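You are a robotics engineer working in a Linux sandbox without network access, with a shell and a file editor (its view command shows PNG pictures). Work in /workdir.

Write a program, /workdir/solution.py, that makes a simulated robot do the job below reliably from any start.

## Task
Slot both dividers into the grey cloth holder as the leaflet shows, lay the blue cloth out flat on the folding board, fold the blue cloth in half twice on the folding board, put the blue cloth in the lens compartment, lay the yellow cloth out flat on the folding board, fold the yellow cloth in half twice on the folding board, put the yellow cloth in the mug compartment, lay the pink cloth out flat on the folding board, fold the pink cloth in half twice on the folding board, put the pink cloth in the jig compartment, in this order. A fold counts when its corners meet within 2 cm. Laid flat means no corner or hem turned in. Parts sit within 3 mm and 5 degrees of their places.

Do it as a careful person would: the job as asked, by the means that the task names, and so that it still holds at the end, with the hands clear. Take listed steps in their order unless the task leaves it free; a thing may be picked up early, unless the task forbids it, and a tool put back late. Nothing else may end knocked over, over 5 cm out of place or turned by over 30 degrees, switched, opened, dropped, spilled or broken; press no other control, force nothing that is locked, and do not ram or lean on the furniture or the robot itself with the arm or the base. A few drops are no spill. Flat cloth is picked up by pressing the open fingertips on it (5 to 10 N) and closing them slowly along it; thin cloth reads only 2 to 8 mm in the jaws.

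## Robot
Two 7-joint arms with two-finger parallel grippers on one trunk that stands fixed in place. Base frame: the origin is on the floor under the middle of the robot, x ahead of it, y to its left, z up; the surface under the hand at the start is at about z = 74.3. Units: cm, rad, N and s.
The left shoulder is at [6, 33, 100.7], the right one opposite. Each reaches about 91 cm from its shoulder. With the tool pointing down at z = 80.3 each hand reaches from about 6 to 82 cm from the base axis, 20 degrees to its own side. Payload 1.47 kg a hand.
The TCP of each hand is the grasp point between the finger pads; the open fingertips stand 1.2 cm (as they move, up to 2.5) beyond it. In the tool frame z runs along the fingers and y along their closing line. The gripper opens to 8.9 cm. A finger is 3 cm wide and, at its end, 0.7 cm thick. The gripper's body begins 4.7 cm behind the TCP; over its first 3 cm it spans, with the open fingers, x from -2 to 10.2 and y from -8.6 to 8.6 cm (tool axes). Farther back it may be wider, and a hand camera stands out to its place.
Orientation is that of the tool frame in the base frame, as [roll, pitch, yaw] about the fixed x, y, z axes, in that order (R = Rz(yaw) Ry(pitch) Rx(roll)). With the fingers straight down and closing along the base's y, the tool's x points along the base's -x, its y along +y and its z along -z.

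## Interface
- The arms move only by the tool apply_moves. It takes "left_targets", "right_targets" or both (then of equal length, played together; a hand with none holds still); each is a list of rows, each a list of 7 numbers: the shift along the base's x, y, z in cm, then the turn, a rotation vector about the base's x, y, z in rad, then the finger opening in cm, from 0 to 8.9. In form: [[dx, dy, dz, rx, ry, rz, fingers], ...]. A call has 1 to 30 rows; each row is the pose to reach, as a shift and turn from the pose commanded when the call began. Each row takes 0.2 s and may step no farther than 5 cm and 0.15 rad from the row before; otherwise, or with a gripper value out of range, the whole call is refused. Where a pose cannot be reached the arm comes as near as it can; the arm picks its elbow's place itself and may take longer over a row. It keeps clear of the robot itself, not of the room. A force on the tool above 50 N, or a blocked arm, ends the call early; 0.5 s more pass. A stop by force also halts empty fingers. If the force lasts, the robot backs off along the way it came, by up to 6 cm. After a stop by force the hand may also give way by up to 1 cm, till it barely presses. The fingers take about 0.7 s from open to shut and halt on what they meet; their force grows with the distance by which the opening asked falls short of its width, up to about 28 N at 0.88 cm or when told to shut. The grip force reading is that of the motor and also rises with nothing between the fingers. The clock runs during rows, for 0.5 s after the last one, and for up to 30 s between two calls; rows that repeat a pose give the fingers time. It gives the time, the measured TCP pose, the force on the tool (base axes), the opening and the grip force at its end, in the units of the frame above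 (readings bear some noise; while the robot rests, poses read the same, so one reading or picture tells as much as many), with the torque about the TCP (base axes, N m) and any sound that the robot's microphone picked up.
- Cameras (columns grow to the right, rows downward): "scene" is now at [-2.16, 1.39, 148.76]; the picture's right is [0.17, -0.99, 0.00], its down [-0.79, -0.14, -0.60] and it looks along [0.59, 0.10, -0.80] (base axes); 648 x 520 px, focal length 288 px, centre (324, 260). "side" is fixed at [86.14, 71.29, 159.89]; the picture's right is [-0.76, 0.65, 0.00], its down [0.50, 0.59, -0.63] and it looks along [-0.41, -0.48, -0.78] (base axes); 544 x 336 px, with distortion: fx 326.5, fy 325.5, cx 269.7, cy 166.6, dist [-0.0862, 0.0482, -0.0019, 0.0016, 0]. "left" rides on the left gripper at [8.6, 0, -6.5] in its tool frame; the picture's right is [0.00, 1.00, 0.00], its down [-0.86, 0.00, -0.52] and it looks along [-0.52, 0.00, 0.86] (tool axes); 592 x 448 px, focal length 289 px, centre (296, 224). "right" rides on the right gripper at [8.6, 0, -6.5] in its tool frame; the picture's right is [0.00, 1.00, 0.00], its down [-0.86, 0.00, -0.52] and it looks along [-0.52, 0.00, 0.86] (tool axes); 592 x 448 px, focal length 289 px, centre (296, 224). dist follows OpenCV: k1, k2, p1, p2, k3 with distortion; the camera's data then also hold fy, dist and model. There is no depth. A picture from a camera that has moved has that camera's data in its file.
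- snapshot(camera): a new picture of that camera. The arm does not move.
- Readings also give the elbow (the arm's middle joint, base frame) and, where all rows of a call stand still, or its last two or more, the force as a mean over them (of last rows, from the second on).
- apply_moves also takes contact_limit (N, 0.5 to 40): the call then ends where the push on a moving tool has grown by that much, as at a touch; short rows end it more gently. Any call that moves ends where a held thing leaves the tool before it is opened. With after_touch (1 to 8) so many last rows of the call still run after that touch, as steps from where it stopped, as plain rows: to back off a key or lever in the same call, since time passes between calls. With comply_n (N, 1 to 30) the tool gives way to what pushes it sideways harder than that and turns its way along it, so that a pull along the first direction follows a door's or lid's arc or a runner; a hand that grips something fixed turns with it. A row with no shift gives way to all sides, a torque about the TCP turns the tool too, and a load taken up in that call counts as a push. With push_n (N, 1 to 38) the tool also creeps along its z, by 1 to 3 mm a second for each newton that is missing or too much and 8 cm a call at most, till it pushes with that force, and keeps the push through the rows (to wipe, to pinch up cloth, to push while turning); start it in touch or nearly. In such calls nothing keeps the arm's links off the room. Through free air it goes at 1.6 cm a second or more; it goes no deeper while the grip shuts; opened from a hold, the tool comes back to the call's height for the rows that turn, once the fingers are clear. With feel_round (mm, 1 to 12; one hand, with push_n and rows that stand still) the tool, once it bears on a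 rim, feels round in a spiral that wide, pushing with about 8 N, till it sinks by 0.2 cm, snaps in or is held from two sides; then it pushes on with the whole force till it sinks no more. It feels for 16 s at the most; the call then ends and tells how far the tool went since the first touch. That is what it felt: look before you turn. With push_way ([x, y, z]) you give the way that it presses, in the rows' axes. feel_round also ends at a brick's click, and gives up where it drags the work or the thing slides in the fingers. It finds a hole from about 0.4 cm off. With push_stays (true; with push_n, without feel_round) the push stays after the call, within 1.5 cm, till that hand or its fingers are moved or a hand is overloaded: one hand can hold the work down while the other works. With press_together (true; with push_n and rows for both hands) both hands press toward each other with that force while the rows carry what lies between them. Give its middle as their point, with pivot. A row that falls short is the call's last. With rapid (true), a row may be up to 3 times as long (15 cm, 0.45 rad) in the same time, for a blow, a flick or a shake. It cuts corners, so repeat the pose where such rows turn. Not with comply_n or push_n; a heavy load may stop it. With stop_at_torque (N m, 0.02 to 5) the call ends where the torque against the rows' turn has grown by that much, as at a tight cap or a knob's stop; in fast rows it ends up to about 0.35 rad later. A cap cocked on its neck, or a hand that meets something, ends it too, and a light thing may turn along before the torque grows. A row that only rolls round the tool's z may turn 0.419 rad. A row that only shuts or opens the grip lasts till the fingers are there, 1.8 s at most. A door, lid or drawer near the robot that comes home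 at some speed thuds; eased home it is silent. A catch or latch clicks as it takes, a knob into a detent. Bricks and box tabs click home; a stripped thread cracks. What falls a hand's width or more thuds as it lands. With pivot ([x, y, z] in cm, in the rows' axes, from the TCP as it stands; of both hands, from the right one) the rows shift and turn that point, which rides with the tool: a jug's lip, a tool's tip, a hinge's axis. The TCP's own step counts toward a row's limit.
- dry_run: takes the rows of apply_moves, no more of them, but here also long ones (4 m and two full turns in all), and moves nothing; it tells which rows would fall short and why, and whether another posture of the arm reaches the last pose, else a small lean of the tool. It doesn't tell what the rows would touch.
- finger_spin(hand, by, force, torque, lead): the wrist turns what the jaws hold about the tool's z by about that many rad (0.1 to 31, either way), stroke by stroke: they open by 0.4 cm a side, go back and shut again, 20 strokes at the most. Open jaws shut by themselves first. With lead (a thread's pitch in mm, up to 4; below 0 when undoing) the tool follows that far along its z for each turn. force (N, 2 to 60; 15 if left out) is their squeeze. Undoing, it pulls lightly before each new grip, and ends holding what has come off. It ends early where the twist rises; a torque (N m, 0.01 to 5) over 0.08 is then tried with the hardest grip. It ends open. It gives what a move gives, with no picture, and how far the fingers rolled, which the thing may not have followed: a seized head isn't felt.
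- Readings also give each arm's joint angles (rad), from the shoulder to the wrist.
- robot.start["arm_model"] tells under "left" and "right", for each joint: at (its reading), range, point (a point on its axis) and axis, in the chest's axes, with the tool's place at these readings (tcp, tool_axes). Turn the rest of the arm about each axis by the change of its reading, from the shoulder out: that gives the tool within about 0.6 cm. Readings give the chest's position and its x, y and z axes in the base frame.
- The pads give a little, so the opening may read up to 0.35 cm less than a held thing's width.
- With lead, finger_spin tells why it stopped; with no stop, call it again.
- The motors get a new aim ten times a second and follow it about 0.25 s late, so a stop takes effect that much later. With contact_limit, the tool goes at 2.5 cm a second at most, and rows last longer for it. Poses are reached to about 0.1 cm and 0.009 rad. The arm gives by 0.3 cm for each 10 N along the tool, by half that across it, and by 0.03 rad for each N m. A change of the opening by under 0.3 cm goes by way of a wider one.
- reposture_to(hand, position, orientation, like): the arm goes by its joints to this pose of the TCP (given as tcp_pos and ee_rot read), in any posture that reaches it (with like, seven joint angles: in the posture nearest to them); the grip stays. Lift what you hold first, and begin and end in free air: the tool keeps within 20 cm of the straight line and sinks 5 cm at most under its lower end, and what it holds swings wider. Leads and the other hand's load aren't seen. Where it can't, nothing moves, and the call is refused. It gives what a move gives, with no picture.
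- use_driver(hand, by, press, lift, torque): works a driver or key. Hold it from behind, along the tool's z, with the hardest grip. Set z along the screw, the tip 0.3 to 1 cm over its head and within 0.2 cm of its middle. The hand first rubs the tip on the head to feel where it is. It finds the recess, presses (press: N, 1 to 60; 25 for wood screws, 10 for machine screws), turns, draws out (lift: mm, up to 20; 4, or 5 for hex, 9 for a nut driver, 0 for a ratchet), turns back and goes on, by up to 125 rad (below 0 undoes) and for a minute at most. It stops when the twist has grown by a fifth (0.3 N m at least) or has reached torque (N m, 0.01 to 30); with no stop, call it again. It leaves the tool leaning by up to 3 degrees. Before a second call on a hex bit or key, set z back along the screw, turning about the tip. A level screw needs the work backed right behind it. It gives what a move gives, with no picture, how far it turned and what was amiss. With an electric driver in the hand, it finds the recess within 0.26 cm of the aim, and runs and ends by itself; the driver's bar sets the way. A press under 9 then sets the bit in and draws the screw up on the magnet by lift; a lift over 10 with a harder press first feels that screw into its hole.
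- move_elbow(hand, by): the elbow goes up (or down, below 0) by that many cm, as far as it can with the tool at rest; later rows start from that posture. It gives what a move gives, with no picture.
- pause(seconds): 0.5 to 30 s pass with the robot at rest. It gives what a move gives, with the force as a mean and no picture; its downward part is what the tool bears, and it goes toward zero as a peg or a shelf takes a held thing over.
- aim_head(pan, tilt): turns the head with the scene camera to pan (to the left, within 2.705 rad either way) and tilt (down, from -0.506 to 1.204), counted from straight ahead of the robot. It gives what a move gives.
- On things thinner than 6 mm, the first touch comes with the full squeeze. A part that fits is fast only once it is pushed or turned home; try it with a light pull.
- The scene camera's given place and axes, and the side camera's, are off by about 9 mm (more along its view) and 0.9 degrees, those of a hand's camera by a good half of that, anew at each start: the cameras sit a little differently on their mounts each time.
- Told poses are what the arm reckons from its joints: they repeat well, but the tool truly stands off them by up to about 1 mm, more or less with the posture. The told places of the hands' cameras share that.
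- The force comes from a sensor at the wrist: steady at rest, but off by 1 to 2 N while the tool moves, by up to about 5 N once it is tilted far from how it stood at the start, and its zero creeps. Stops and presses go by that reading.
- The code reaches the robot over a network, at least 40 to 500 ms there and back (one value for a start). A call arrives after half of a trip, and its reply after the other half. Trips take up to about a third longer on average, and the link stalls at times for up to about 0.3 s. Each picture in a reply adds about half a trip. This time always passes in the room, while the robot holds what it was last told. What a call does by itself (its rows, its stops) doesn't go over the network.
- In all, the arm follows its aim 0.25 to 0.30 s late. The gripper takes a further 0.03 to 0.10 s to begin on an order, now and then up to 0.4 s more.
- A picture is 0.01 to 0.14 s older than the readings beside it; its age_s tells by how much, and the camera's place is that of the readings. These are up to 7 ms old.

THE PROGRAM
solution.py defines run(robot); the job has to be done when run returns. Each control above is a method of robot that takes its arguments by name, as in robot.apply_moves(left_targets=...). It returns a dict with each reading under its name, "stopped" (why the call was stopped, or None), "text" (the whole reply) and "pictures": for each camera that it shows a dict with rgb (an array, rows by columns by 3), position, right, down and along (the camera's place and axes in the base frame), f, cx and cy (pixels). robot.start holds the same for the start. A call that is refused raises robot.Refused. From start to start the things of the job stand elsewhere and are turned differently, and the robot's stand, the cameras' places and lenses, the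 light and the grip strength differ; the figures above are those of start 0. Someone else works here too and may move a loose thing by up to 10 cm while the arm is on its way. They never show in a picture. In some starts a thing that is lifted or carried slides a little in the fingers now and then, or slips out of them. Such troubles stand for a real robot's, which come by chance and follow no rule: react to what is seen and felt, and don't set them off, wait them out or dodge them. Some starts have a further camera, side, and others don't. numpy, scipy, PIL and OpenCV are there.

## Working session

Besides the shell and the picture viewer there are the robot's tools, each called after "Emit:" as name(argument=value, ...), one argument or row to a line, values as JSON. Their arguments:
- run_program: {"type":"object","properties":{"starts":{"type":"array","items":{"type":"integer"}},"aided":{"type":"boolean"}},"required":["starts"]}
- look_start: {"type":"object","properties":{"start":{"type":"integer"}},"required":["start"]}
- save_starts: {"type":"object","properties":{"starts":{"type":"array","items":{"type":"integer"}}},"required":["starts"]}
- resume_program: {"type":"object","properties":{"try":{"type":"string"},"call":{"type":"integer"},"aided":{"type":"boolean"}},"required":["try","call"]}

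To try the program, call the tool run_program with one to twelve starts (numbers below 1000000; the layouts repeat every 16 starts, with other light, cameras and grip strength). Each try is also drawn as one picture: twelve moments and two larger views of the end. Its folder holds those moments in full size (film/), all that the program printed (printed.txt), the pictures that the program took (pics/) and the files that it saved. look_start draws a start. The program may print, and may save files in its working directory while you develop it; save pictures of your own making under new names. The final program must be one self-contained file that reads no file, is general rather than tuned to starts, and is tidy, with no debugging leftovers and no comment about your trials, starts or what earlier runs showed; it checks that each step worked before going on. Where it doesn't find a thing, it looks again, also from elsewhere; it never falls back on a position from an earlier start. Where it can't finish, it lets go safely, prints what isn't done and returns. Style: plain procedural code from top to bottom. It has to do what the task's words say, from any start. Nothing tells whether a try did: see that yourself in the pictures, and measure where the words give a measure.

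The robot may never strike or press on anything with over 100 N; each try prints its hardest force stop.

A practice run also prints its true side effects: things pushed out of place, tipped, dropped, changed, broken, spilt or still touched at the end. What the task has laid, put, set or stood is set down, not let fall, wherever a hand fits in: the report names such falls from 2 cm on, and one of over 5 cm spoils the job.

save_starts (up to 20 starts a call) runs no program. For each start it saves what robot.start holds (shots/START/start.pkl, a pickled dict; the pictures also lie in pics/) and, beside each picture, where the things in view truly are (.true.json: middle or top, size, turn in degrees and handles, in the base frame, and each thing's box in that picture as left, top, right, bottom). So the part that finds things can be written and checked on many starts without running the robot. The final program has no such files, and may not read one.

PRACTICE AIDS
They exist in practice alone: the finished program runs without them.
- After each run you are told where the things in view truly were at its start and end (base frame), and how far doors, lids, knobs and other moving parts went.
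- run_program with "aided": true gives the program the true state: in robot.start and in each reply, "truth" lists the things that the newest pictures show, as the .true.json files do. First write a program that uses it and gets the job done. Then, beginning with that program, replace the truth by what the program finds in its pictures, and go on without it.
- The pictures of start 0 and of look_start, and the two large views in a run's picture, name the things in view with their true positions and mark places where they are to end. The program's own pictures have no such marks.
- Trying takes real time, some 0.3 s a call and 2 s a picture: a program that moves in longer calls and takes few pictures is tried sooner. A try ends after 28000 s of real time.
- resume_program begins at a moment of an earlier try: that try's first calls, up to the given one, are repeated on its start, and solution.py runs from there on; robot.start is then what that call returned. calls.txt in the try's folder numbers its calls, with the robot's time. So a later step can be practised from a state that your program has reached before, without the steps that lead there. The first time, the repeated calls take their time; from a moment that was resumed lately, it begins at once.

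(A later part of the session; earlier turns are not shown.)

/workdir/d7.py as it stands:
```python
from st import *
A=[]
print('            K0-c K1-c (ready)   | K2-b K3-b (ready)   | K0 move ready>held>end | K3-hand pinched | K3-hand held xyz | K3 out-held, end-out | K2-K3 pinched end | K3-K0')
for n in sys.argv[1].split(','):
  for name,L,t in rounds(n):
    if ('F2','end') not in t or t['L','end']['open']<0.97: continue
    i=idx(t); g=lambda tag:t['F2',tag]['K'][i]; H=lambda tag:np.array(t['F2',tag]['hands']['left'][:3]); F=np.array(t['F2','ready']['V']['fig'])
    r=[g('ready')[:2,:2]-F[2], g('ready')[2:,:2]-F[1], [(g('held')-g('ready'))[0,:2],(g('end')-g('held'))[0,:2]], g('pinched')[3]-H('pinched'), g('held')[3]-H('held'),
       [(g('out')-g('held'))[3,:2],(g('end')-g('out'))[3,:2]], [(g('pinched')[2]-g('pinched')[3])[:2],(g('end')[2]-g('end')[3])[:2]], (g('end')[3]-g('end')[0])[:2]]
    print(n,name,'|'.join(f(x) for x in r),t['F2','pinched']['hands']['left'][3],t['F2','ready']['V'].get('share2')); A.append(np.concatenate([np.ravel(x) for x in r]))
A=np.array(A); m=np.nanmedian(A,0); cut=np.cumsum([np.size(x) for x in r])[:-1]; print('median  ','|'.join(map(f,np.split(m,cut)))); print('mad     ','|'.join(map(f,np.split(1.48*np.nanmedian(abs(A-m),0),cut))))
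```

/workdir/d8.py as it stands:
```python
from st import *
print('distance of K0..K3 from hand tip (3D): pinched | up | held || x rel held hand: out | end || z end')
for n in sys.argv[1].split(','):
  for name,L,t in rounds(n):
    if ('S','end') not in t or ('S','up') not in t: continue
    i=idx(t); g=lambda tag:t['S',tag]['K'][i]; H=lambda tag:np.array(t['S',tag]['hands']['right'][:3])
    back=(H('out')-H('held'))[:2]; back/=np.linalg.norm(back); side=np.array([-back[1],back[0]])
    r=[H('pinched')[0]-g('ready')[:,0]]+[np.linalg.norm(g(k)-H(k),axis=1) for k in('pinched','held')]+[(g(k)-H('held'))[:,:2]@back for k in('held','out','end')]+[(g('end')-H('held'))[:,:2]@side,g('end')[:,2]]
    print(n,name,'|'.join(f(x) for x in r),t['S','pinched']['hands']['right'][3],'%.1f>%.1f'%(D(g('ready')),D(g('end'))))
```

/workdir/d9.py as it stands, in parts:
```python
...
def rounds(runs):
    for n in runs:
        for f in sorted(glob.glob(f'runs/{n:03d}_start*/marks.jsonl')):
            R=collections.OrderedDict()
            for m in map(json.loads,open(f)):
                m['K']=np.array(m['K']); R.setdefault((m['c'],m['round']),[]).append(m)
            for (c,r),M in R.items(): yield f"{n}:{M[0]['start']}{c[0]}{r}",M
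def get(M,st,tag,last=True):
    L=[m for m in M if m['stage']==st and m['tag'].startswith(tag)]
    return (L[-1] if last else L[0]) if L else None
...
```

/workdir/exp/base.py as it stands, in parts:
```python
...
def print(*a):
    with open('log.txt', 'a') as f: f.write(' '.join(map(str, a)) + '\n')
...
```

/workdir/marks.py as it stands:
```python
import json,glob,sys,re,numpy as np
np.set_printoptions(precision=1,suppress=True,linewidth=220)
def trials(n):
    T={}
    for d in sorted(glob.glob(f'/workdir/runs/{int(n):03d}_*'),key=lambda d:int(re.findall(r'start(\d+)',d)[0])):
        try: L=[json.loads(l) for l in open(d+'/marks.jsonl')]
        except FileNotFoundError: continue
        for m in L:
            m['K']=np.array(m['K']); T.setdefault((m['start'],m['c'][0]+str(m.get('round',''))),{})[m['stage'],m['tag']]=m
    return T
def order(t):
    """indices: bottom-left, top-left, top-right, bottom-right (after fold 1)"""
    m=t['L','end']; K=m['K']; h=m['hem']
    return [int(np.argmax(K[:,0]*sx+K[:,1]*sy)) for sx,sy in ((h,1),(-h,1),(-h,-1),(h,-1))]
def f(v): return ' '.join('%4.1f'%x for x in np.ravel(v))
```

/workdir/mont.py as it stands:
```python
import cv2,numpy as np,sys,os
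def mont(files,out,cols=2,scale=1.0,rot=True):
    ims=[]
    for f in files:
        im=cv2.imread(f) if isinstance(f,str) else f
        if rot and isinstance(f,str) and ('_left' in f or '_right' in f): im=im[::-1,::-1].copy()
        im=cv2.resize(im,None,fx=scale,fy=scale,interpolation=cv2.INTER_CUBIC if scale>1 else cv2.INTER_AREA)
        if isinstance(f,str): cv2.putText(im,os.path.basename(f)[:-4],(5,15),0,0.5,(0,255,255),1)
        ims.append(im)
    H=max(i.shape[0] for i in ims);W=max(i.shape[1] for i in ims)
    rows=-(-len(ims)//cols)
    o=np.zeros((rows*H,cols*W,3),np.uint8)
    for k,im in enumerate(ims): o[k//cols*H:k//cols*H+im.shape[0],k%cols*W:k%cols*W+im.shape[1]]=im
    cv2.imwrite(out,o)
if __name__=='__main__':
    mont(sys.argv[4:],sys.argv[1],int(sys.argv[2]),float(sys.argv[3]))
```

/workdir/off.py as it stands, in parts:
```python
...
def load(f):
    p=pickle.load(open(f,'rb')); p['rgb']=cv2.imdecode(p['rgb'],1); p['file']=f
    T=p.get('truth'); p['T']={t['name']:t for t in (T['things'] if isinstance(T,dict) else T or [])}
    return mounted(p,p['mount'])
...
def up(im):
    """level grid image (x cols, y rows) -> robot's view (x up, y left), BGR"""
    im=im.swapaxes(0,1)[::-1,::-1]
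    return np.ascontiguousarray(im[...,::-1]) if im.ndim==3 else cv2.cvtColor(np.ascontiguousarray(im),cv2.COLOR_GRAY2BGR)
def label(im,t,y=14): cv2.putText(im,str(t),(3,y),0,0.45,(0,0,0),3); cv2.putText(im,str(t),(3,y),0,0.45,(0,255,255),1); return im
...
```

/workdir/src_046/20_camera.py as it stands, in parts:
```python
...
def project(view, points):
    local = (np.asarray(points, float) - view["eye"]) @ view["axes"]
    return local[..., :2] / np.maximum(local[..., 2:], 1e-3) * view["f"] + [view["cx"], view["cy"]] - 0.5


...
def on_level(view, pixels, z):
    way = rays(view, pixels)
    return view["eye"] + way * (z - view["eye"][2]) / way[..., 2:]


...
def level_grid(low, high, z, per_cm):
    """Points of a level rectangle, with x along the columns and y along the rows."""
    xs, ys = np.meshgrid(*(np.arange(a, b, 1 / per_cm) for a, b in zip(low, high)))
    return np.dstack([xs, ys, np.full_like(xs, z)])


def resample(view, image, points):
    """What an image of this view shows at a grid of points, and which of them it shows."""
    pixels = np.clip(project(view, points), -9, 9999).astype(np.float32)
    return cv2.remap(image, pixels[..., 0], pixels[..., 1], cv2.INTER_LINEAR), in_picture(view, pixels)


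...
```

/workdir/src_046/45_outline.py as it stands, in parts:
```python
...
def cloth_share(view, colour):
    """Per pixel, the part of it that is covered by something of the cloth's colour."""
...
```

```bash
cd /workdir && cat d4.py st.py; python3 d4.py 46,48; python3 d7.py 48; python3 d8.py 48
```

```text
from st import *
# corner offsets from K0 in packet frame: u = outward over the hem side, v = outward over the open end
A=[]
for n in sys.argv[1].split(','):
  for name,L,t in rounds(n):
    if ('F2','end') not in t or t['L','end']['open']<0.98: continue
    i=idx(t); K=t['F1','end']['K'][i]; f1=np.array([(K[1]-K[0])[:2],(K[2]-K[3])[:2]*[1,-1]])
    K=t['F2','end']['K'][i]; a=(K[1:]-K[0])[:,[1,0]]*[-1,1]; b=a*np.nan; s=''; z=np.nan
    if ('S','end') in t:
        v=t['S','held']['K'].mean(0)-t['S','held']['hands']['right'][:3]; K=t['S','end']['K'][i]; d=(K[1:]-K[0])[:,:2]
        b=-d if v[1]<0 else d[:,::-1]*[1,-1]; s=' D %.1f o%.2f'%(D(K),t['S','pinched']['hands']['right'][3])
    print(n,name,'F1',f(f1),'|F2',f(a),'D %.1f'%D(t['F2','end']['K']),'|S-F2',f(b-a),s,*[L[-1]['V'].get(k) for k in sys.argv[2:]]); A.append(np.concatenate([f1,a,b-a,b]).ravel())
A=np.array(A); m=np.nanmedian(A,0); print('median',f(m)); print('mad   ',f(1.48*np.nanmedian(abs(A-m),0)))
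from marks import *
D=lambda K,n=2:np.linalg.norm((K[:,None]-K[None])[...,:n],axis=2).max()
def rounds(n):
    for d in sorted(glob.glob(f'/workdir/runs/{int(n):03d}_*'),key=lambda d:int(d.split('start')[-1])):
        try: A=[json.loads(l) for l in open(d+'/marks.jsonl')]
        except FileNotFoundError: continue
        for m in A: m['K']=np.array(m['K'])
        for c in ('blue','yellow','pink'):
            for r in range(20):
                L=[m for m in A if m['c']==c and m['round']==r]
                if L: yield '%3d%s%d'%(L[0]['start'],c[0],r),L,{(m['stage'],m['tag']):m for m in L}
def idx(t):
    K=t['L','end']['K']; return [int(np.argmax(K[:,0]*sx+K[:,1]*sy)) for sx,sy in ((-1,1),(1,1),(1,-1),(-1,-1))]
if __name__=='__main__':
  for name,L,t in rounds(sys.argv[1]):
    acts=''.join(m['tag'][0]+('%d'%min(99,100*m['open']) if len(sys.argv)>2 else '') for m in L if m['stage']=='L' and re.match('fetch|pull$|turn|spread|unfold|comb|over',m['tag']))
    s=name+' %-6s'%acts
    if ('L','end') in t: s+=' %.2f'%t['L','end']['open']; i=idx(t)
    if ('F1','end') in t:
        K=t['F1','end']['K'][i]; s+=' F1 %s |%s z%.1f'%(f((K[1]-K[0])[:2]),f((K[2]-K[3])[:2]),K[:,2].max())
    elif ('F1','servo') in t: V=t['F1','servo']['V']; s+=' abort %s %s'%(f(V['seen_left']),f(V['seen_right']))
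    if ('F2','end') in t:
        K=t['F2','end']['K'][i]; s+=' F2 %s z%.1f D %.1f'%(f((K[3]-K[0])[:2]),K[:,2].max(),D(K))
    if ('S','end') in t: K=t['S','end']['K']; s+=' S %.1f (%.1f)'%(D(K),D(K,3))
    print(s,'@%d'%L[-1]['t'],*[L[-1]['V'].get(k) for k in sys.argv[3:]])
46   1b0 F1  0.0  0.6  1.1 -1.2 |F2 -0.1  0.6 -0.8 -0.1 -1.5  0.0 D 1.5 |S-F2 -0.6  0.1 -0.5  0.1 -0.3  0.4  D 1.8 o0.49
46   2b0 F1  0.0  1.0  0.8 -1.6 |F2 -0.0  1.0  0.1  0.0 -0.4  0.3 D 1.0 |S-F2  1.8 -1.5  0.8 -1.1  1.5 -4.8  D 4.6 o0.95
46   5b0 F1 -0.6  0.2  0.7 -0.5 |F2 -0.7 -0.1 -0.1  0.4 -0.5 -0.9 D 1.4 |S-F2 -1.5  0.4 -1.6  0.7 -0.5  0.3  D 2.2 o0.45
46   6b0 F1  0.0  0.3 -0.2 -0.6 |F2  0.1  0.2 -0.2  0.6  0.4  0.2 D 0.7 |S-F2 -0.2 -0.1  0.0 -0.0  0.1  0.1  D 0.8 o0.47
46   7b0 F1  0.2 -0.1 -0.5 -0.4 |F2  0.2 -0.2 -0.4  0.0  0.3 -0.7 D 1.0 |S-F2 -0.7  0.4 -0.6  0.2 -0.3  0.3  D 1.2 o0.48
46  10b0 F1  0.2 -0.5  0.2 -0.0 |F2  0.3 -0.7 -0.2  0.9 -0.0 -0.5 D 1.7 |S-F2  0.9 -0.1  0.7  0.1  0.9  0.1  D 1.9 o0.44
46  14b0 F1 -0.2  0.6  0.1 -1.3 |F2 -0.0  0.4 -2.1  2.0 -0.7  0.4 D 2.9 |S-F2 -0.4 -0.1 -0.3  0.0  0.1 -0.1  D 3.1 o0.47
46  15b1 F1  0.9  0.4  0.6 -0.5 |F2  1.3  0.0  1.4  0.6  1.0 -0.4 D 1.5 |S-F2 -0.6  0.1 -0.6  0.3 -0.3  0.2  D 1.2 o0.40
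48 128p0 F1 -0.1  0.7  0.9 -1.3 |F2 -0.3  0.7  0.5 -0.2 -0.3 -0.2 D 1.2 |S-F2  0.3  0.1  0.7  0.5  1.0  0.2  D 1.3 o0.48
48 130b0 F1 -0.4 -1.1 -0.7  0.8 |F2 -0.3 -1.0 -1.5  0.6 -0.7 -1.5 D 2.2 |S-F2  0.3  0.0  0.3  0.2  0.1  0.7  D 2.2 o0.48
48 130y0 F1 -0.2 -1.4 -0.8  1.2 |F2  0.1 -1.6 -1.9  3.3 -1.3  0.2 D 5.3 |S-F2  nan  nan  nan  nan  nan  nan 
48 130p0 F1  0.5  0.2  0.2 -0.5 |F2  0.6  0.2  0.4  0.6 -0.0  0.0 D 0.7 |S-F2 -0.4 -0.1  2.1 -0.1  2.7 -0.0  D 2.7 o0.58
48 131b0 F1 -0.1 -1.3 -1.3  1.2 |F2 -0.0 -1.5 -1.7  1.5 -0.1 -0.8 D 3.4 |S-F2 -0.5  0.1 -1.2  0.3 -0.9  0.5  D 4.0 o0.45
48 131p0 F1  0.3  0.1 -0.2 -0.5 |F2  0.4  0.0  0.4  0.6  0.9 -0.2 D 0.9 |S-F2 -0.8  0.3 -0.8  0.2 -0.5 -0.2  D 1.4 o0.39
48 132b0 F1 -0.6  0.3  1.0 -1.0 |F2 -0.6  0.4  0.5 -0.2 -0.3 -0.4 D 1.3 |S-F2  0.6  0.2  1.0  0.3  1.4  0.3  D 1.6 o0.48
48 132y0 F1  0.1 -0.1 -0.6 -0.6 |F2 -0.1  0.1 -0.5  1.1  0.2  0.7 D 1.2 |S-F2  0.1 -0.0 -0.1 -0.0  0.3  0.1  D 1.3 o0.44
48 132p1 F1  0.9 -0.4  0.3 -0.1 |F2  0.6  0.0  1.4 -0.6  1.1 -0.9 D 1.5 |S-F2 -0.3 -0.0 -0.2 -0.1  0.0 -0.4  D 1.7 o0.44
48 133b0 F1 -0.5 -0.1  0.8 -0.2 |F2 -0.3 -0.3  0.6 -0.5  0.2 -1.6 D 1.6 |S-F2  0.2  0.1  0.5  0.0  0.5  0.0  D 1.7 o0.48
48 135b0 F1  0.0  0.9  0.7 -1.4 |F2 -0.1  0.9 -0.1  0.9 -0.5  1.1 D 1.2 |S-F2 -0.2  0.2 -0.2  0.2  0.2  0.2  D 1.3 o0.44
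48 135p0 F1 -0.2  0.5 -0.3 -0.7 |F2 -0.2  0.4 -0.3  1.3  0.2  1.1 D 1.3 |S-F2  nan  nan  nan  nan  nan  nan 
48 136b0 F1  0.2  0.4  0.2 -0.7 |F2  0.1  0.4 -0.2  0.1  0.1 -0.4 D 0.8 |S-F2 -0.1 -0.2  0.0 -0.3  0.1 -0.1  D 0.7 o0.48
48 136y0 F1  0.3  0.3 -0.1 -1.0 |F2  0.2  0.4 -0.0  0.4  0.3  0.3 D 0.4 |S-F2 -1.1  0.4 -1.1  0.4 -1.1  0.4  D 1.4 o0.44
48 136p0 F1 -0.7 -0.3 -0.1 -0.7 |F2 -0.7 -0.2 -0.5  0.9 -0.2  0.6 D 1.1 |S-F2 -0.1  0.3 -0.2  0.1  0.4 -0.1  D 1.2 o0.48
48 137b0 F1 -0.2 -0.4  0.5 -0.1 |F2 -0.2 -0.6  0.1  1.1 -0.0 -0.6 D 1.7 |S-F2 -1.0  0.1 -0.9  0.1 -0.5 -0.1  D 1.9 o0.43
48 137y0 F1 -0.1  0.2  0.4 -0.8 |F2 -0.2  0.4 -0.7  0.5 -0.2 -0.3 D 0.9 |S-F2  0.1 -0.1  0.4 -0.3  0.3 -0.1  D 0.7 o0.49
48 137p0 F1  0.2 -0.3 -0.3 -0.3 |F2  0.1 -0.1 -0.0  0.7  0.4  0.2 D 0.8 |S-F2 -0.1 -0.0  0.0 -0.1  0.1 -0.1  D 0.7 o0.49
48 142y0 F1  0.0  0.8  0.4 -1.3 |F2  0.1  0.6 -0.3  0.7 -0.3  0.7 D 0.8 |S-F2 -0.6  0.2 -0.4  0.1 -0.3  0.1  D 1.1 o0.44
48 142p1 F1  1.3 -0.1  0.4 -0.4 |F2  1.3  0.0  1.1  0.3  0.8 -0.2 D 1.3 |S-F2 -0.9  0.3 -1.1  0.3 -0.8  0.2  D 0.6 o0.40
median  0.0  0.2  0.2 -0.5  0.0  0.1 -0.2  0.6  0.0 -0.2 -0.3  0.1 -0.2  0.1  0.1  0.1 -0.1  0.2 -0.3  0.7  0.2 -0.2
mad     0.3  0.5  0.7  0.6  0.3  0.5  0.7  0.6  0.4  0.7  0.5  0.2  0.8  0.2  0.6  0.3  0.5  0.3  1.2  0.6  0.9  0.7
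            K0-c K1-c (ready)   | K2-b K3-b (ready)   | K0 move ready>held>end | K3-hand pinched | K3-hand held xyz | K3 out-held, end-out | K2-K3 pinched end | K3-K0
48 128p0 -0.5 -0.2  0.1  0.1| 1.3 -0.6  0.4  0.2| 0.0  0.0  0.0  0.0|-2.9 -4.6  0.1| 0.6 -5.4  2.3| 2.1  0.1  0.1 -0.1| 1.1 -1.7  0.0 -0.8|-0.2  0.3 0.28 None
48 130b0  0.1 -0.3 -1.0  0.0| 0.1  0.7  0.8 -0.0| 0.1  0.0 -0.1  0.0|-1.7 -5.2 -0.5| 1.3 -5.2 -0.4| 0.2  0.0  0.0 -0.1|-0.4  0.3  2.1  0.8|-1.5  0.7 0.26 None
48 130y0 -0.1 -0.2 -1.5 -0.0|-0.2  0.7  0.8 -0.1|-0.8  0.0 -0.1  0.0|-2.1 -3.8  1.2| 0.1 -3.9  2.2| 3.0 -0.6 -0.5  0.1|-0.1  1.2  3.1  0.6| 0.2  1.3 0.35 None
48 130p0 -0.1  0.4  0.0 -0.1| 0.7 -0.4  0.8 -0.1|-0.2  0.0  0.1  0.1|-1.9 -4.9 -0.3|-0.7 -5.0  1.8| 3.5 -0.1  0.7  0.0|-0.9 -0.6  0.6 -0.4| 0.0  0.0 0.32 None
48 131b0  0.0 -0.2 -1.5 -0.2|-0.6  1.4  0.5  0.1| 0.0  0.0  0.0  0.0|-2.4 -5.5  0.8| 1.7 -5.3  1.4| 1.0 -0.5  0.1 -0.1| 1.0  1.1  2.3  1.6|-0.8  0.1 0.27 None
48 131p0 -0.1  0.4  0.0  0.1|-0.1 -0.1  0.1 -0.2|-0.1  0.0  0.1  0.0|-3.3 -5.3  0.8| 1.6 -5.9  2.0| 1.7 -0.1  0.0 -0.1| 0.9 -0.2  0.8  0.5|-0.2 -0.9 0.24 None
48 132b0 -0.1 -0.1  0.0  0.4| 0.8 -0.7  0.5  0.3| 0.0  0.0  0.0 -0.1|-3.2 -4.8  1.0| 1.0 -5.4  2.5| 2.1 -0.1  0.0  0.0| 0.8 -1.4  0.2 -0.8|-0.4  0.3 0.27 None
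48 132y0 -0.1  0.0 -0.2 -0.1| 0.4  0.3 -0.2 -0.2| 0.0  0.0  0.0 -0.1|-2.6 -5.7  1.3| 1.8 -5.7  2.2| 1.8 -0.1  0.0 -0.1| 0.4  0.4  0.4  0.7| 0.7 -0.2 0.27 None
48 132p1 -0.1  0.8 -0.4 -0.1|-0.0 -0.3 -0.1  0.0| 0.1  0.0  0.0 -0.1|-2.2 -5.2  0.7| 0.8 -5.5  1.7| 0.9 -0.3  0.0 -0.1| 0.2 -0.4  0.3 -0.3|-0.9 -1.1 0.27 None
48 133b0  0.1 -0.2 -0.2  0.0| 0.9 -0.8  1.1 -0.2| 0.0  0.0  0.0 -0.1|-3.4 -4.5  0.1| 0.2 -5.3  3.2| 2.5 -0.6  0.0  0.0| 0.8 -1.4  1.1 -0.4|-1.6 -0.2 0.24 None
48 135b0 -1.0 -0.2 -0.0 -0.1| 1.3 -0.2  0.6  0.5| 0.0  0.0  0.0 -0.1|-2.5 -4.9  1.6| 1.5 -5.1  2.4| 2.2 -0.1  0.1 -0.1| 1.4 -1.0 -0.2 -0.4| 1.1  0.5 0.28 None
48 135p0 -0.5 -0.1 -0.1  0.1| 0.4 -0.0  0.0 -0.3|-0.2  0.0  0.1 -0.1|-3.0 -5.5  1.1| 2.0 -5.8  2.0| 1.5 -0.1  0.0 -0.1| 1.0 -0.2  0.2  0.5| 1.1 -0.2 0.28 None
48 136b0 -0.2  0.1  0.1 -0.1| 0.6 -0.1  0.2  0.1| 0.0  0.0  0.0 -0.1|-3.7 -4.5  0.5| 0.8 -5.2  2.9| 2.9 -0.4  0.0  0.0| 1.0 -0.7  0.5  0.3|-0.4 -0.1 0.29 None
48 136y0 -0.2  0.3  0.0 -0.0| 0.8 -0.2  0.1 -0.3| 0.0  0.0  0.0 -0.1|-2.9 -5.3  0.9| 1.9 -5.6  1.9| 1.6  0.0  0.1  0.0| 0.9 -0.2  0.1  0.3| 0.3 -0.3 0.29 None
48 136p0  0.0 -0.2 -0.3  0.4| 0.8 -0.0  0.2 -0.2|-0.3 -0.1  0.2  0.0|-2.2 -5.7  1.2| 2.3 -5.6  1.7| 1.1 -0.1  0.0  0.0| 0.4  0.1  0.3  0.3| 0.6  0.2 0.29 None
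48 137b0  0.2 -0.2 -0.3 -0.0| 0.1 -0.7  0.3 -0.1|-0.1  0.0  0.1 -0.1|-2.8 -5.0  0.9| 1.5 -5.3  2.0| 1.5 -0.4  0.1 -0.1| 0.1 -1.1  1.7 -0.1|-0.6  0.0 0.29 None
48 137y0 -0.1 -0.2  0.1 -0.1| 0.6 -0.1  0.6  0.2| 0.0  0.0  0.0 -0.1|-3.4 -4.7  0.4| 0.9 -5.3  2.7| 2.5 -0.3  0.0 -0.1| 0.9 -0.6  0.8  0.5|-0.3  0.2 0.29 None
48 137p0  0.0  0.1 -0.2  0.0| 0.1 -0.0  0.1 -0.3| 0.0  0.0  0.1  0.0|-2.6 -5.6  1.1| 2.0 -5.8  2.0| 1.3 -0.2  0.0  0.0| 0.5  0.1  0.5  0.4| 0.2 -0.4 0.29 None
48 142y0 -0.6 -0.1  0.1 -0.1| 1.2 -0.1 -0.0  0.3|-0.1  0.0  0.0  0.0|-1.8 -5.2  1.8| 1.7 -5.0  2.2| 1.4 -0.3  0.0  0.0| 0.8 -0.4  0.0  0.0| 0.7  0.3 0.28 None
48 142p1  0.1  1.1 -0.1 -0.2| 0.3 -0.1 -0.2  0.3|-0.1 -0.1  0.0  0.0|-1.9 -4.9  1.1| 1.1 -5.0  1.7| 1.2 -0.4  0.0  0.0| 0.2 -0.4  0.5 -0.3|-0.2 -0.8 0.28 None
median   -0.1 -0.1 -0.1 -0.0| 0.5 -0.1  0.3 -0.1| 0.0  0.0  0.0 -0.0|-2.6 -5.1  0.9| 1.4 -5.3  2.0| 1.7 -0.1  0.0 -0.0| 0.8 -0.4  0.5  0.3|-0.2  0.0
mad       0.2  0.2  0.3  0.1| 0.5  0.2  0.4  0.2| 0.1  0.0  0.0  0.1| 0.7  0.5  0.4| 0.7  0.4  0.4| 0.7  0.2  0.0  0.1| 0.4  0.7  0.4  0.6| 0.7  0.4
distance of K0..K3 from hand tip (3D): pinched | up | held || x rel held hand: out | end || z end
48 128p0  2.9  2.8  3.7  3.1| 3.2  4.1  4.2  4.0| 3.2  3.9  4.2  3.9| 0.8  0.6  1.0  0.8| 3.0  3.1  4.2  3.7| 3.0  3.0  4.2  3.7| 2.7  3.5  2.9  2.7| 0.2  0.6  0.6  1.4 0.48 1.3>1.3
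48 130b0  2.4  2.1  0.9  2.1| 3.0  2.5  3.3  1.8| 2.9  2.3  3.3  1.8| 0.8  0.7  0.2  0.3| 2.1  2.1  0.9  1.5| 2.0  2.0  0.8  1.4| 2.6  1.6  3.4  1.8| 0.5  0.4  0.8  0.5 0.48 2.4>2.2
48 130p0  2.3  3.1  3.0  3.1| 2.7  2.8  4.3  4.0| 2.7  2.7  4.3  4.1| 0.6  0.7  1.1  0.9| 2.7  3.3  4.4  3.9| 2.4  2.6  4.9  5.1| 2.3  2.4  2.7  2.2| 0.3  0.2  0.5  1.4 0.58 0.9>2.7
48 131b0  3.0  3.2  1.6  3.2| 2.7  2.3  3.6  3.2| 2.6  2.3  3.5  3.2| 0.8  0.7  0.8  0.9| 4.8  4.3  2.1  3.8| 4.8  4.2  2.0  3.8| 1.8  0.4  3.8  1.6| 0.2  0.4  0.2  0.4 0.45 3.5>4.0
48 131p0  2.4  2.8  2.8  3.5| 2.7  3.5  4.1  4.1| 2.8  3.5  4.1  4.1| 0.9  1.2  1.1  1.4| 3.7  3.3  3.4  4.2| 3.7  3.3  3.3  4.1| 2.5  2.8  3.3  2.1| 0.2  0.6  0.6  1.2 0.39 1.1>1.4
48 132b0  2.9  2.6  3.6  3.0| 3.2  3.6  4.1  3.8| 3.2  3.6  4.2  3.8| 1.3  1.2  1.4  1.2| 3.3  3.3  4.6  4.1| 3.2  3.3  4.7  4.2| 2.3  2.9  2.1  2.0| 0.2  0.4  0.2  0.9 0.48 1.2>1.6
48 132y0  2.8  3.0  2.6  3.6| 2.8  3.2  3.6  4.5| 2.7  3.0  3.6  4.6| 1.2  1.2  1.1  1.6| 3.0  3.0  2.5  3.6| 3.0  3.0  2.5  3.6| 2.1  2.2  3.2  2.9| 0.2  0.4  0.5  0.9 0.44 1.1>1.3
48 132p1  2.1  2.8  3.6  3.4| 3.3  4.0  4.1  4.0| 3.1  3.8  4.1  3.8| 1.1  0.5  0.8  0.7| 2.5  2.8  3.7  3.5| 2.5  2.8  3.7  3.7| 3.6  3.6  2.9  2.3| 0.2  0.4  0.6  1.2 0.44 1.7>1.7
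48 133b0  2.6  2.4  3.4  3.1| 3.6  3.6  4.2  3.7| 3.4  3.4  4.2  3.7| 1.1  0.9  1.1  0.9| 3.1  3.0  4.2  3.6| 3.1  3.0  4.2  3.6| 3.2  3.0  2.5  1.5| 0.4  0.6  0.6  1.0 0.48 1.8>1.7
48 135b0  2.9  3.2  3.4  3.4| 3.2  3.9  4.0  4.1| 3.1  3.9  4.0  4.2| 0.9  0.8  0.6  0.3| 2.9  2.6  2.6  2.5| 2.9  2.6  2.6  2.6| 2.2  3.3  3.3  3.5| 0.2  0.4  0.6  1.3 0.44 1.2>1.3
48 136b0  2.8  3.0  2.8  3.3| 3.2  4.1  3.8  4.0| 3.1  3.9  3.7  4.1| 0.9  1.0  0.8  0.9| 3.8  3.9  3.6  4.0| 3.8  3.9  3.6  4.0| 2.7  2.9  2.5  2.2| 0.2  0.4  0.6  1.0 0.48 0.9>0.7
48 136y0  2.9  3.1  2.9  3.4| 3.2  3.9  4.0  4.3| 3.1  4.0  4.0  4.3| 0.8  0.9  0.9  0.8| 5.0  4.2  4.0  4.3| 5.0  4.2  4.0  4.3| 2.4  3.3  3.3  3.2| 0.2  0.4  0.7  1.0 0.44 0.6>1.4
48 136p0  3.1  2.4  2.6  3.2| 3.0  2.7  3.7  4.3| 3.1  2.7  3.6  4.1| 0.7  0.5  0.5  0.6| 3.5  2.7  2.8  3.8| 3.5  2.7  2.8  3.7| 2.0  2.1  3.0  2.5| 0.7  0.8  0.9  1.4 0.48 1.1>1.2
48 137b0  3.0  3.0  3.3  3.4| 2.9  2.9  4.4  3.8| 2.8  2.7  4.3  3.8| 0.8  0.7  1.4  0.9| 4.0  2.8  3.4  3.6| 4.0  2.8  3.3  3.5| 2.4  2.0  3.6  1.7| 0.2  0.4  0.2  0.7 0.43 1.7>1.9
48 137y0  3.1  3.1  2.7  3.3| 3.4  3.9  3.8  4.0| 3.4  3.8  3.9  4.0| 0.9  0.9  0.8  0.8| 3.9  3.8  3.6  4.0| 3.9  3.8  3.6  4.0| 3.1  3.4  3.4  2.7| 0.2  0.4  0.5  1.3 0.49 0.9>0.7
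48 137p0  2.5  2.8  2.8  3.4| 2.8  3.1  3.8  3.9| 2.9  3.1  3.8  3.9| 1.0  1.0  0.9  1.1| 2.4  2.4  2.4  2.9| 2.4  2.4  2.4  2.9| 2.6  2.5  3.2  2.7| 0.2  0.5  0.5  1.0 0.49 0.9>0.7
48 142y0  3.1  3.2  3.1  3.3| 3.3  3.9  4.0  4.3| 3.2  4.0  4.0  4.2| 1.2  1.4  1.2  0.8| 4.8  4.7  4.4  4.6| 4.9  4.6  4.4  4.5| 2.3  3.2  3.2  3.2| 0.2  0.4  0.6  0.8 0.44 0.7>1.1
48 142p1  2.0  3.2  3.2  3.0| 2.9  3.9  4.2  3.9| 2.8  3.9  4.2  3.9| 0.6  1.2  1.1  1.1| 2.5  2.9  2.5  2.4| 2.4  2.8  2.4  2.4| 3.0  3.3  3.6  3.0| 0.2  0.4  0.6  1.0 0.4 1.3>0.6
```

```bash
cd /workdir && cat > zo.py <<'E'
from off import *
from d9 import rounds,get
ims=[]
for name,M in rounds([int(a) for a in sys.argv[1].split(',')]):
    m=get(M,'F1','open'); L=get(M,'L','end')
    if not m: continue
    K=L['K']; i=[int(np.argmax(K[:,0]*sx+K[:,1]*sy)) for sx,sy in ((-1,1),(1,1),(1,-1),(-1,-1))]
    n,s=name.split(':'); d=f"runs/{int(n):03d}_start{m['start']}"
    for k,(b,t) in zip((1,2),((0,1),(3,2))):
        p=load(f"{d}/p{m['pic']+k:03d}.pkl"); im=p['rgb'][150:370,160:440].astype(np.float32)
        g=im.mean(axis=2); mask=(cloth_share(p,m['c'])>0.5)[150:370,160:440]; med=np.median(g[mask])
        im=np.clip(im*(np.clip((g/med-1)*2.5+1,0.1,2)*med/np.maximum(g,1)*140/med)[...,None],0,255).astype(np.uint8)[...,::-1].copy()
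        for j,col in ((b,(0,0,255)),(t,(0,255,0))):
            u=project(p,np.array(p['T'][m['c']+' cloth']['own_corners'][i[j]]))-[160,150]; cv2.circle(im,tuple(int(x) for x in u.round()),2,col,-1)
        ims.append(label(im,f"{s} {np.round((m['K'][i[t]]-m['K'][i[b]])[:2],1)}"))
mont(ims[int(sys.argv[2]):int(sys.argv[3])],'view/a.png',6,0.95)
E
python3 zo.py 48 0 30
```

```text
(no output)
```

View /workdir/view/a.png

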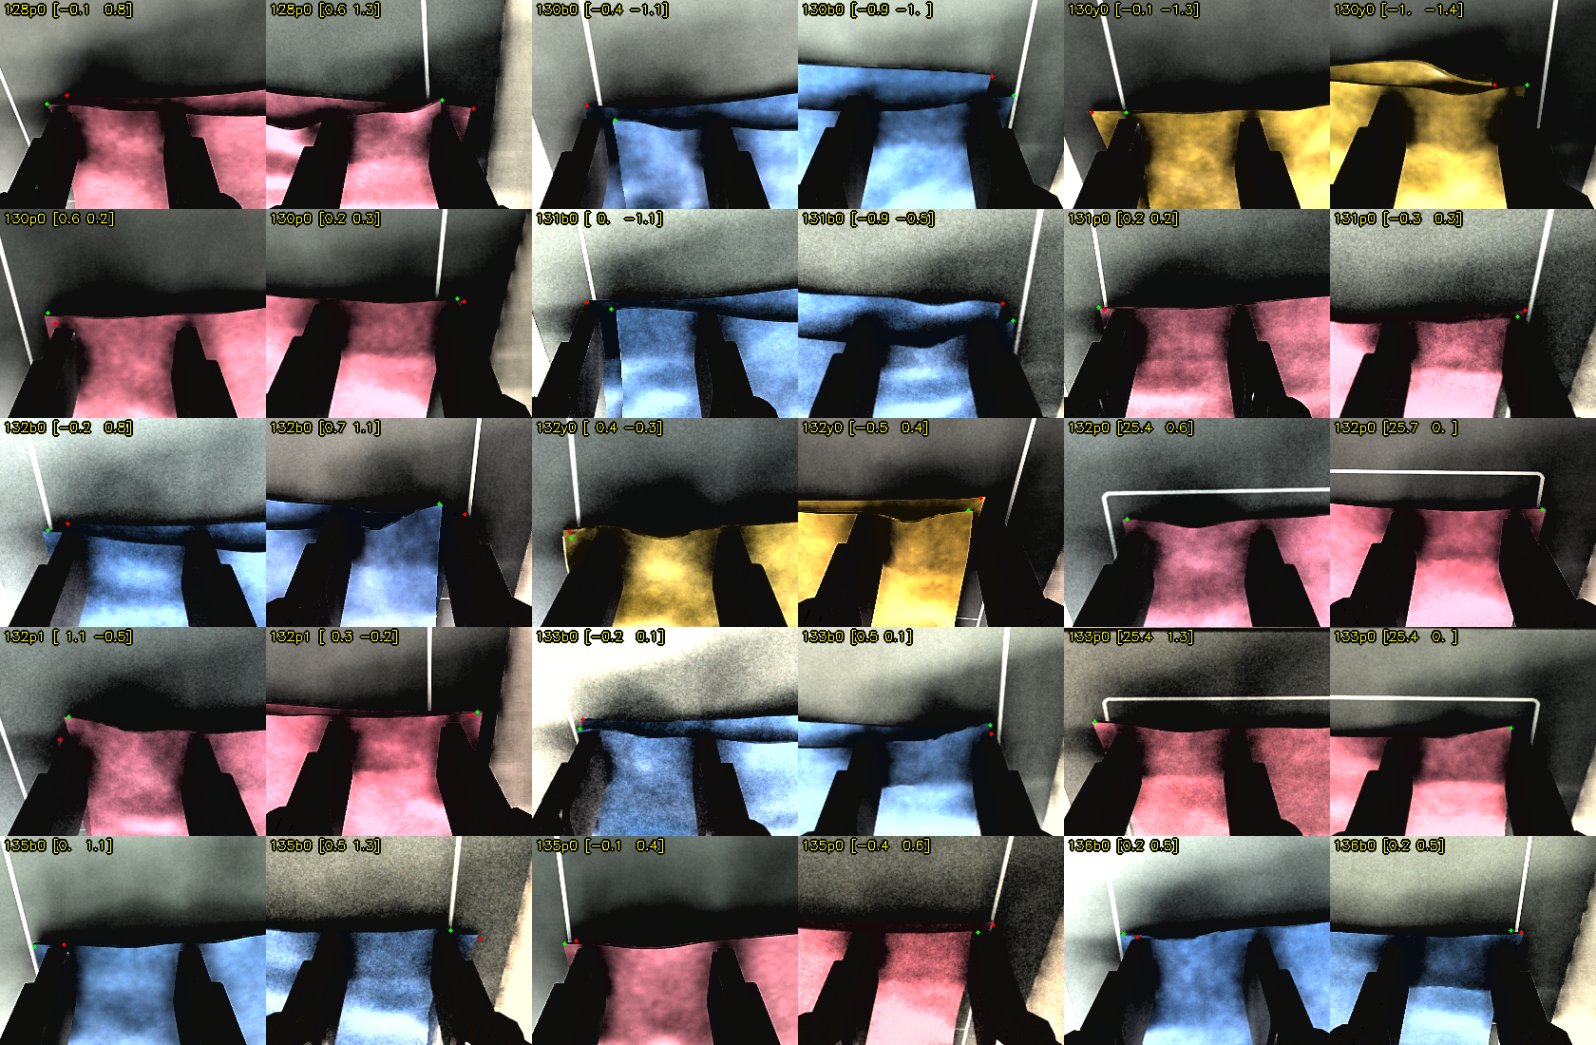

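```bash
cd /workdir && cat > zs.py <<'E'
from off import *
from d9 import rounds,get
D=lambda K:np.linalg.norm((K[:,None]-K[None])[...,:2],axis=2).max()
def samples(runs,stage):
    for name,M in rounds(runs):
        m=get(M,stage,'end'); L=get(M,'L','end')
        if not m or not L: continue
        K=L['K']; i=[int(np.argmax(K[:,0]*sx+K[:,1]*sy)) for sx,sy in ((-1,1),(1,1),(1,-1),(-1,-1))]
        n,s=name.split(':'); d=f"runs/{int(n):03d}_start{m['start']}"
        p=load(f"{d}/p{m['pic']:03d}.pkl")
        if m['c']+' cloth' not in p['T']: continue
        yield name,m['c'],p,np.array(p['T'][m['c']+' cloth']['own_corners'])[i]
def tile(name,c,p,K,half=9.5,k=10):
    mid=np.array(p['T'][c+' cloth']['centre'][:2])
    pts=level_grid(mid-half,mid+half,74.8,k); im=resample(p,p['rgb'].astype(np.float32),pts)[0]; mask=resample(p,cloth_share(p,c),pts)[0]>0.5
    g=im.mean(axis=2); med=np.median(g[mask])
    im=np.where(mask[...,None],im*(np.clip((g/med-1)*2.5+1,0.35,2)*140/np.maximum(g,1))[...,None],im*0.3+100)
    im=np.clip(im,0,255).astype(np.uint8)
    for q,col in zip(K,((255,0,0),(0,255,0),(255,255,255),(0,0,0))):
        u=(on_level(p,project(p,q),74.8)[:2]-mid+half)*k; cv2.circle(im,tuple(int(x) for x in u.round()),2,col,-1)
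    return label(up(im),f"{name} {D(K):.1f}")
if __name__=='__main__':
    S=sorted(samples([int(a) for a in sys.argv[1].split(',')],sys.argv[2]),key=lambda s:-D(s[3]))
    S=[s for s in S if D(s[3])<6]; print(len(S))
    mont([tile(*s) for s in S[int(sys.argv[3]):int(sys.argv[4])]],'view/a.png',8,1)
E
python3 zs.py 45,46,48 F2 0 40
```

```text
39
```

View /workdir/view/a.png

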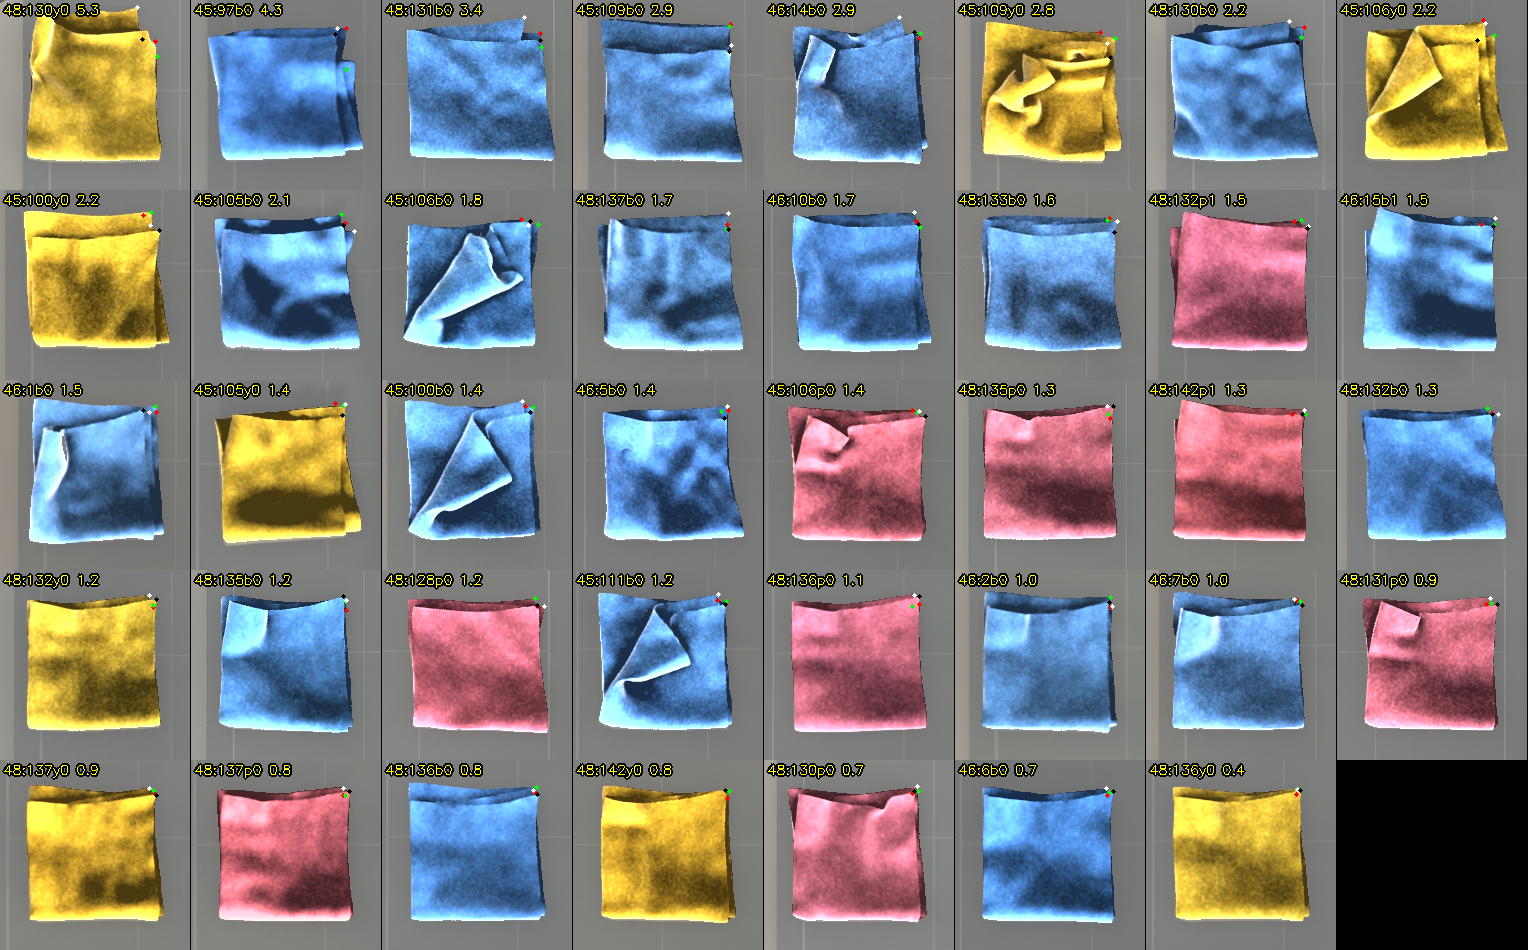

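```bash
cd /workdir && cat > zs1.py <<'E'
from zs import *
def tile1(name,c,p,K,k=13):
    mid=K[:,:2].mean(0); lo=mid-(5,15)
    pts=level_grid(lo,mid+(3,15),74.6,k); im=resample(p,p['rgb'].astype(np.float32),pts)[0]; mask=resample(p,cloth_share(p,c),pts)[0]>0.5
    g=im.mean(axis=2); med=np.median(g[mask])
    im=np.where(mask[...,None],im*(np.clip((g/med-1)*3.5+1,0.35,2)*140/np.maximum(g,1))[...,None],im*0.3+100)
    im=np.clip(im,0,255).astype(np.uint8)
    for q,col in zip(K,((255,0,0),(0,255,0),(0,255,0),(255,0,0))):
        u=(on_level(p,project(p,q),74.6)[:2]-lo)*k; cv2.circle(im,tuple(int(x) for x in u.round()),2,col,-1)
    return label(up(im),f"{name} {np.round((K[1]-K[0]),1)} {np.round((K[2]-K[3]),1)}")
g=lambda K:max(np.linalg.norm((K[1]-K[0])[:2]),np.linalg.norm((K[2]-K[3])[:2]))
S=sorted(samples([46,48],'F1'),key=lambda s:-g(s[3]))
mont([tile1(*s) for s in S],'view/a.png',4,1)
E
python3 zs1.py; cp view/a.png view/b.png; python3 zs.py 45,46,48 S 0 32
```

```text
34
```

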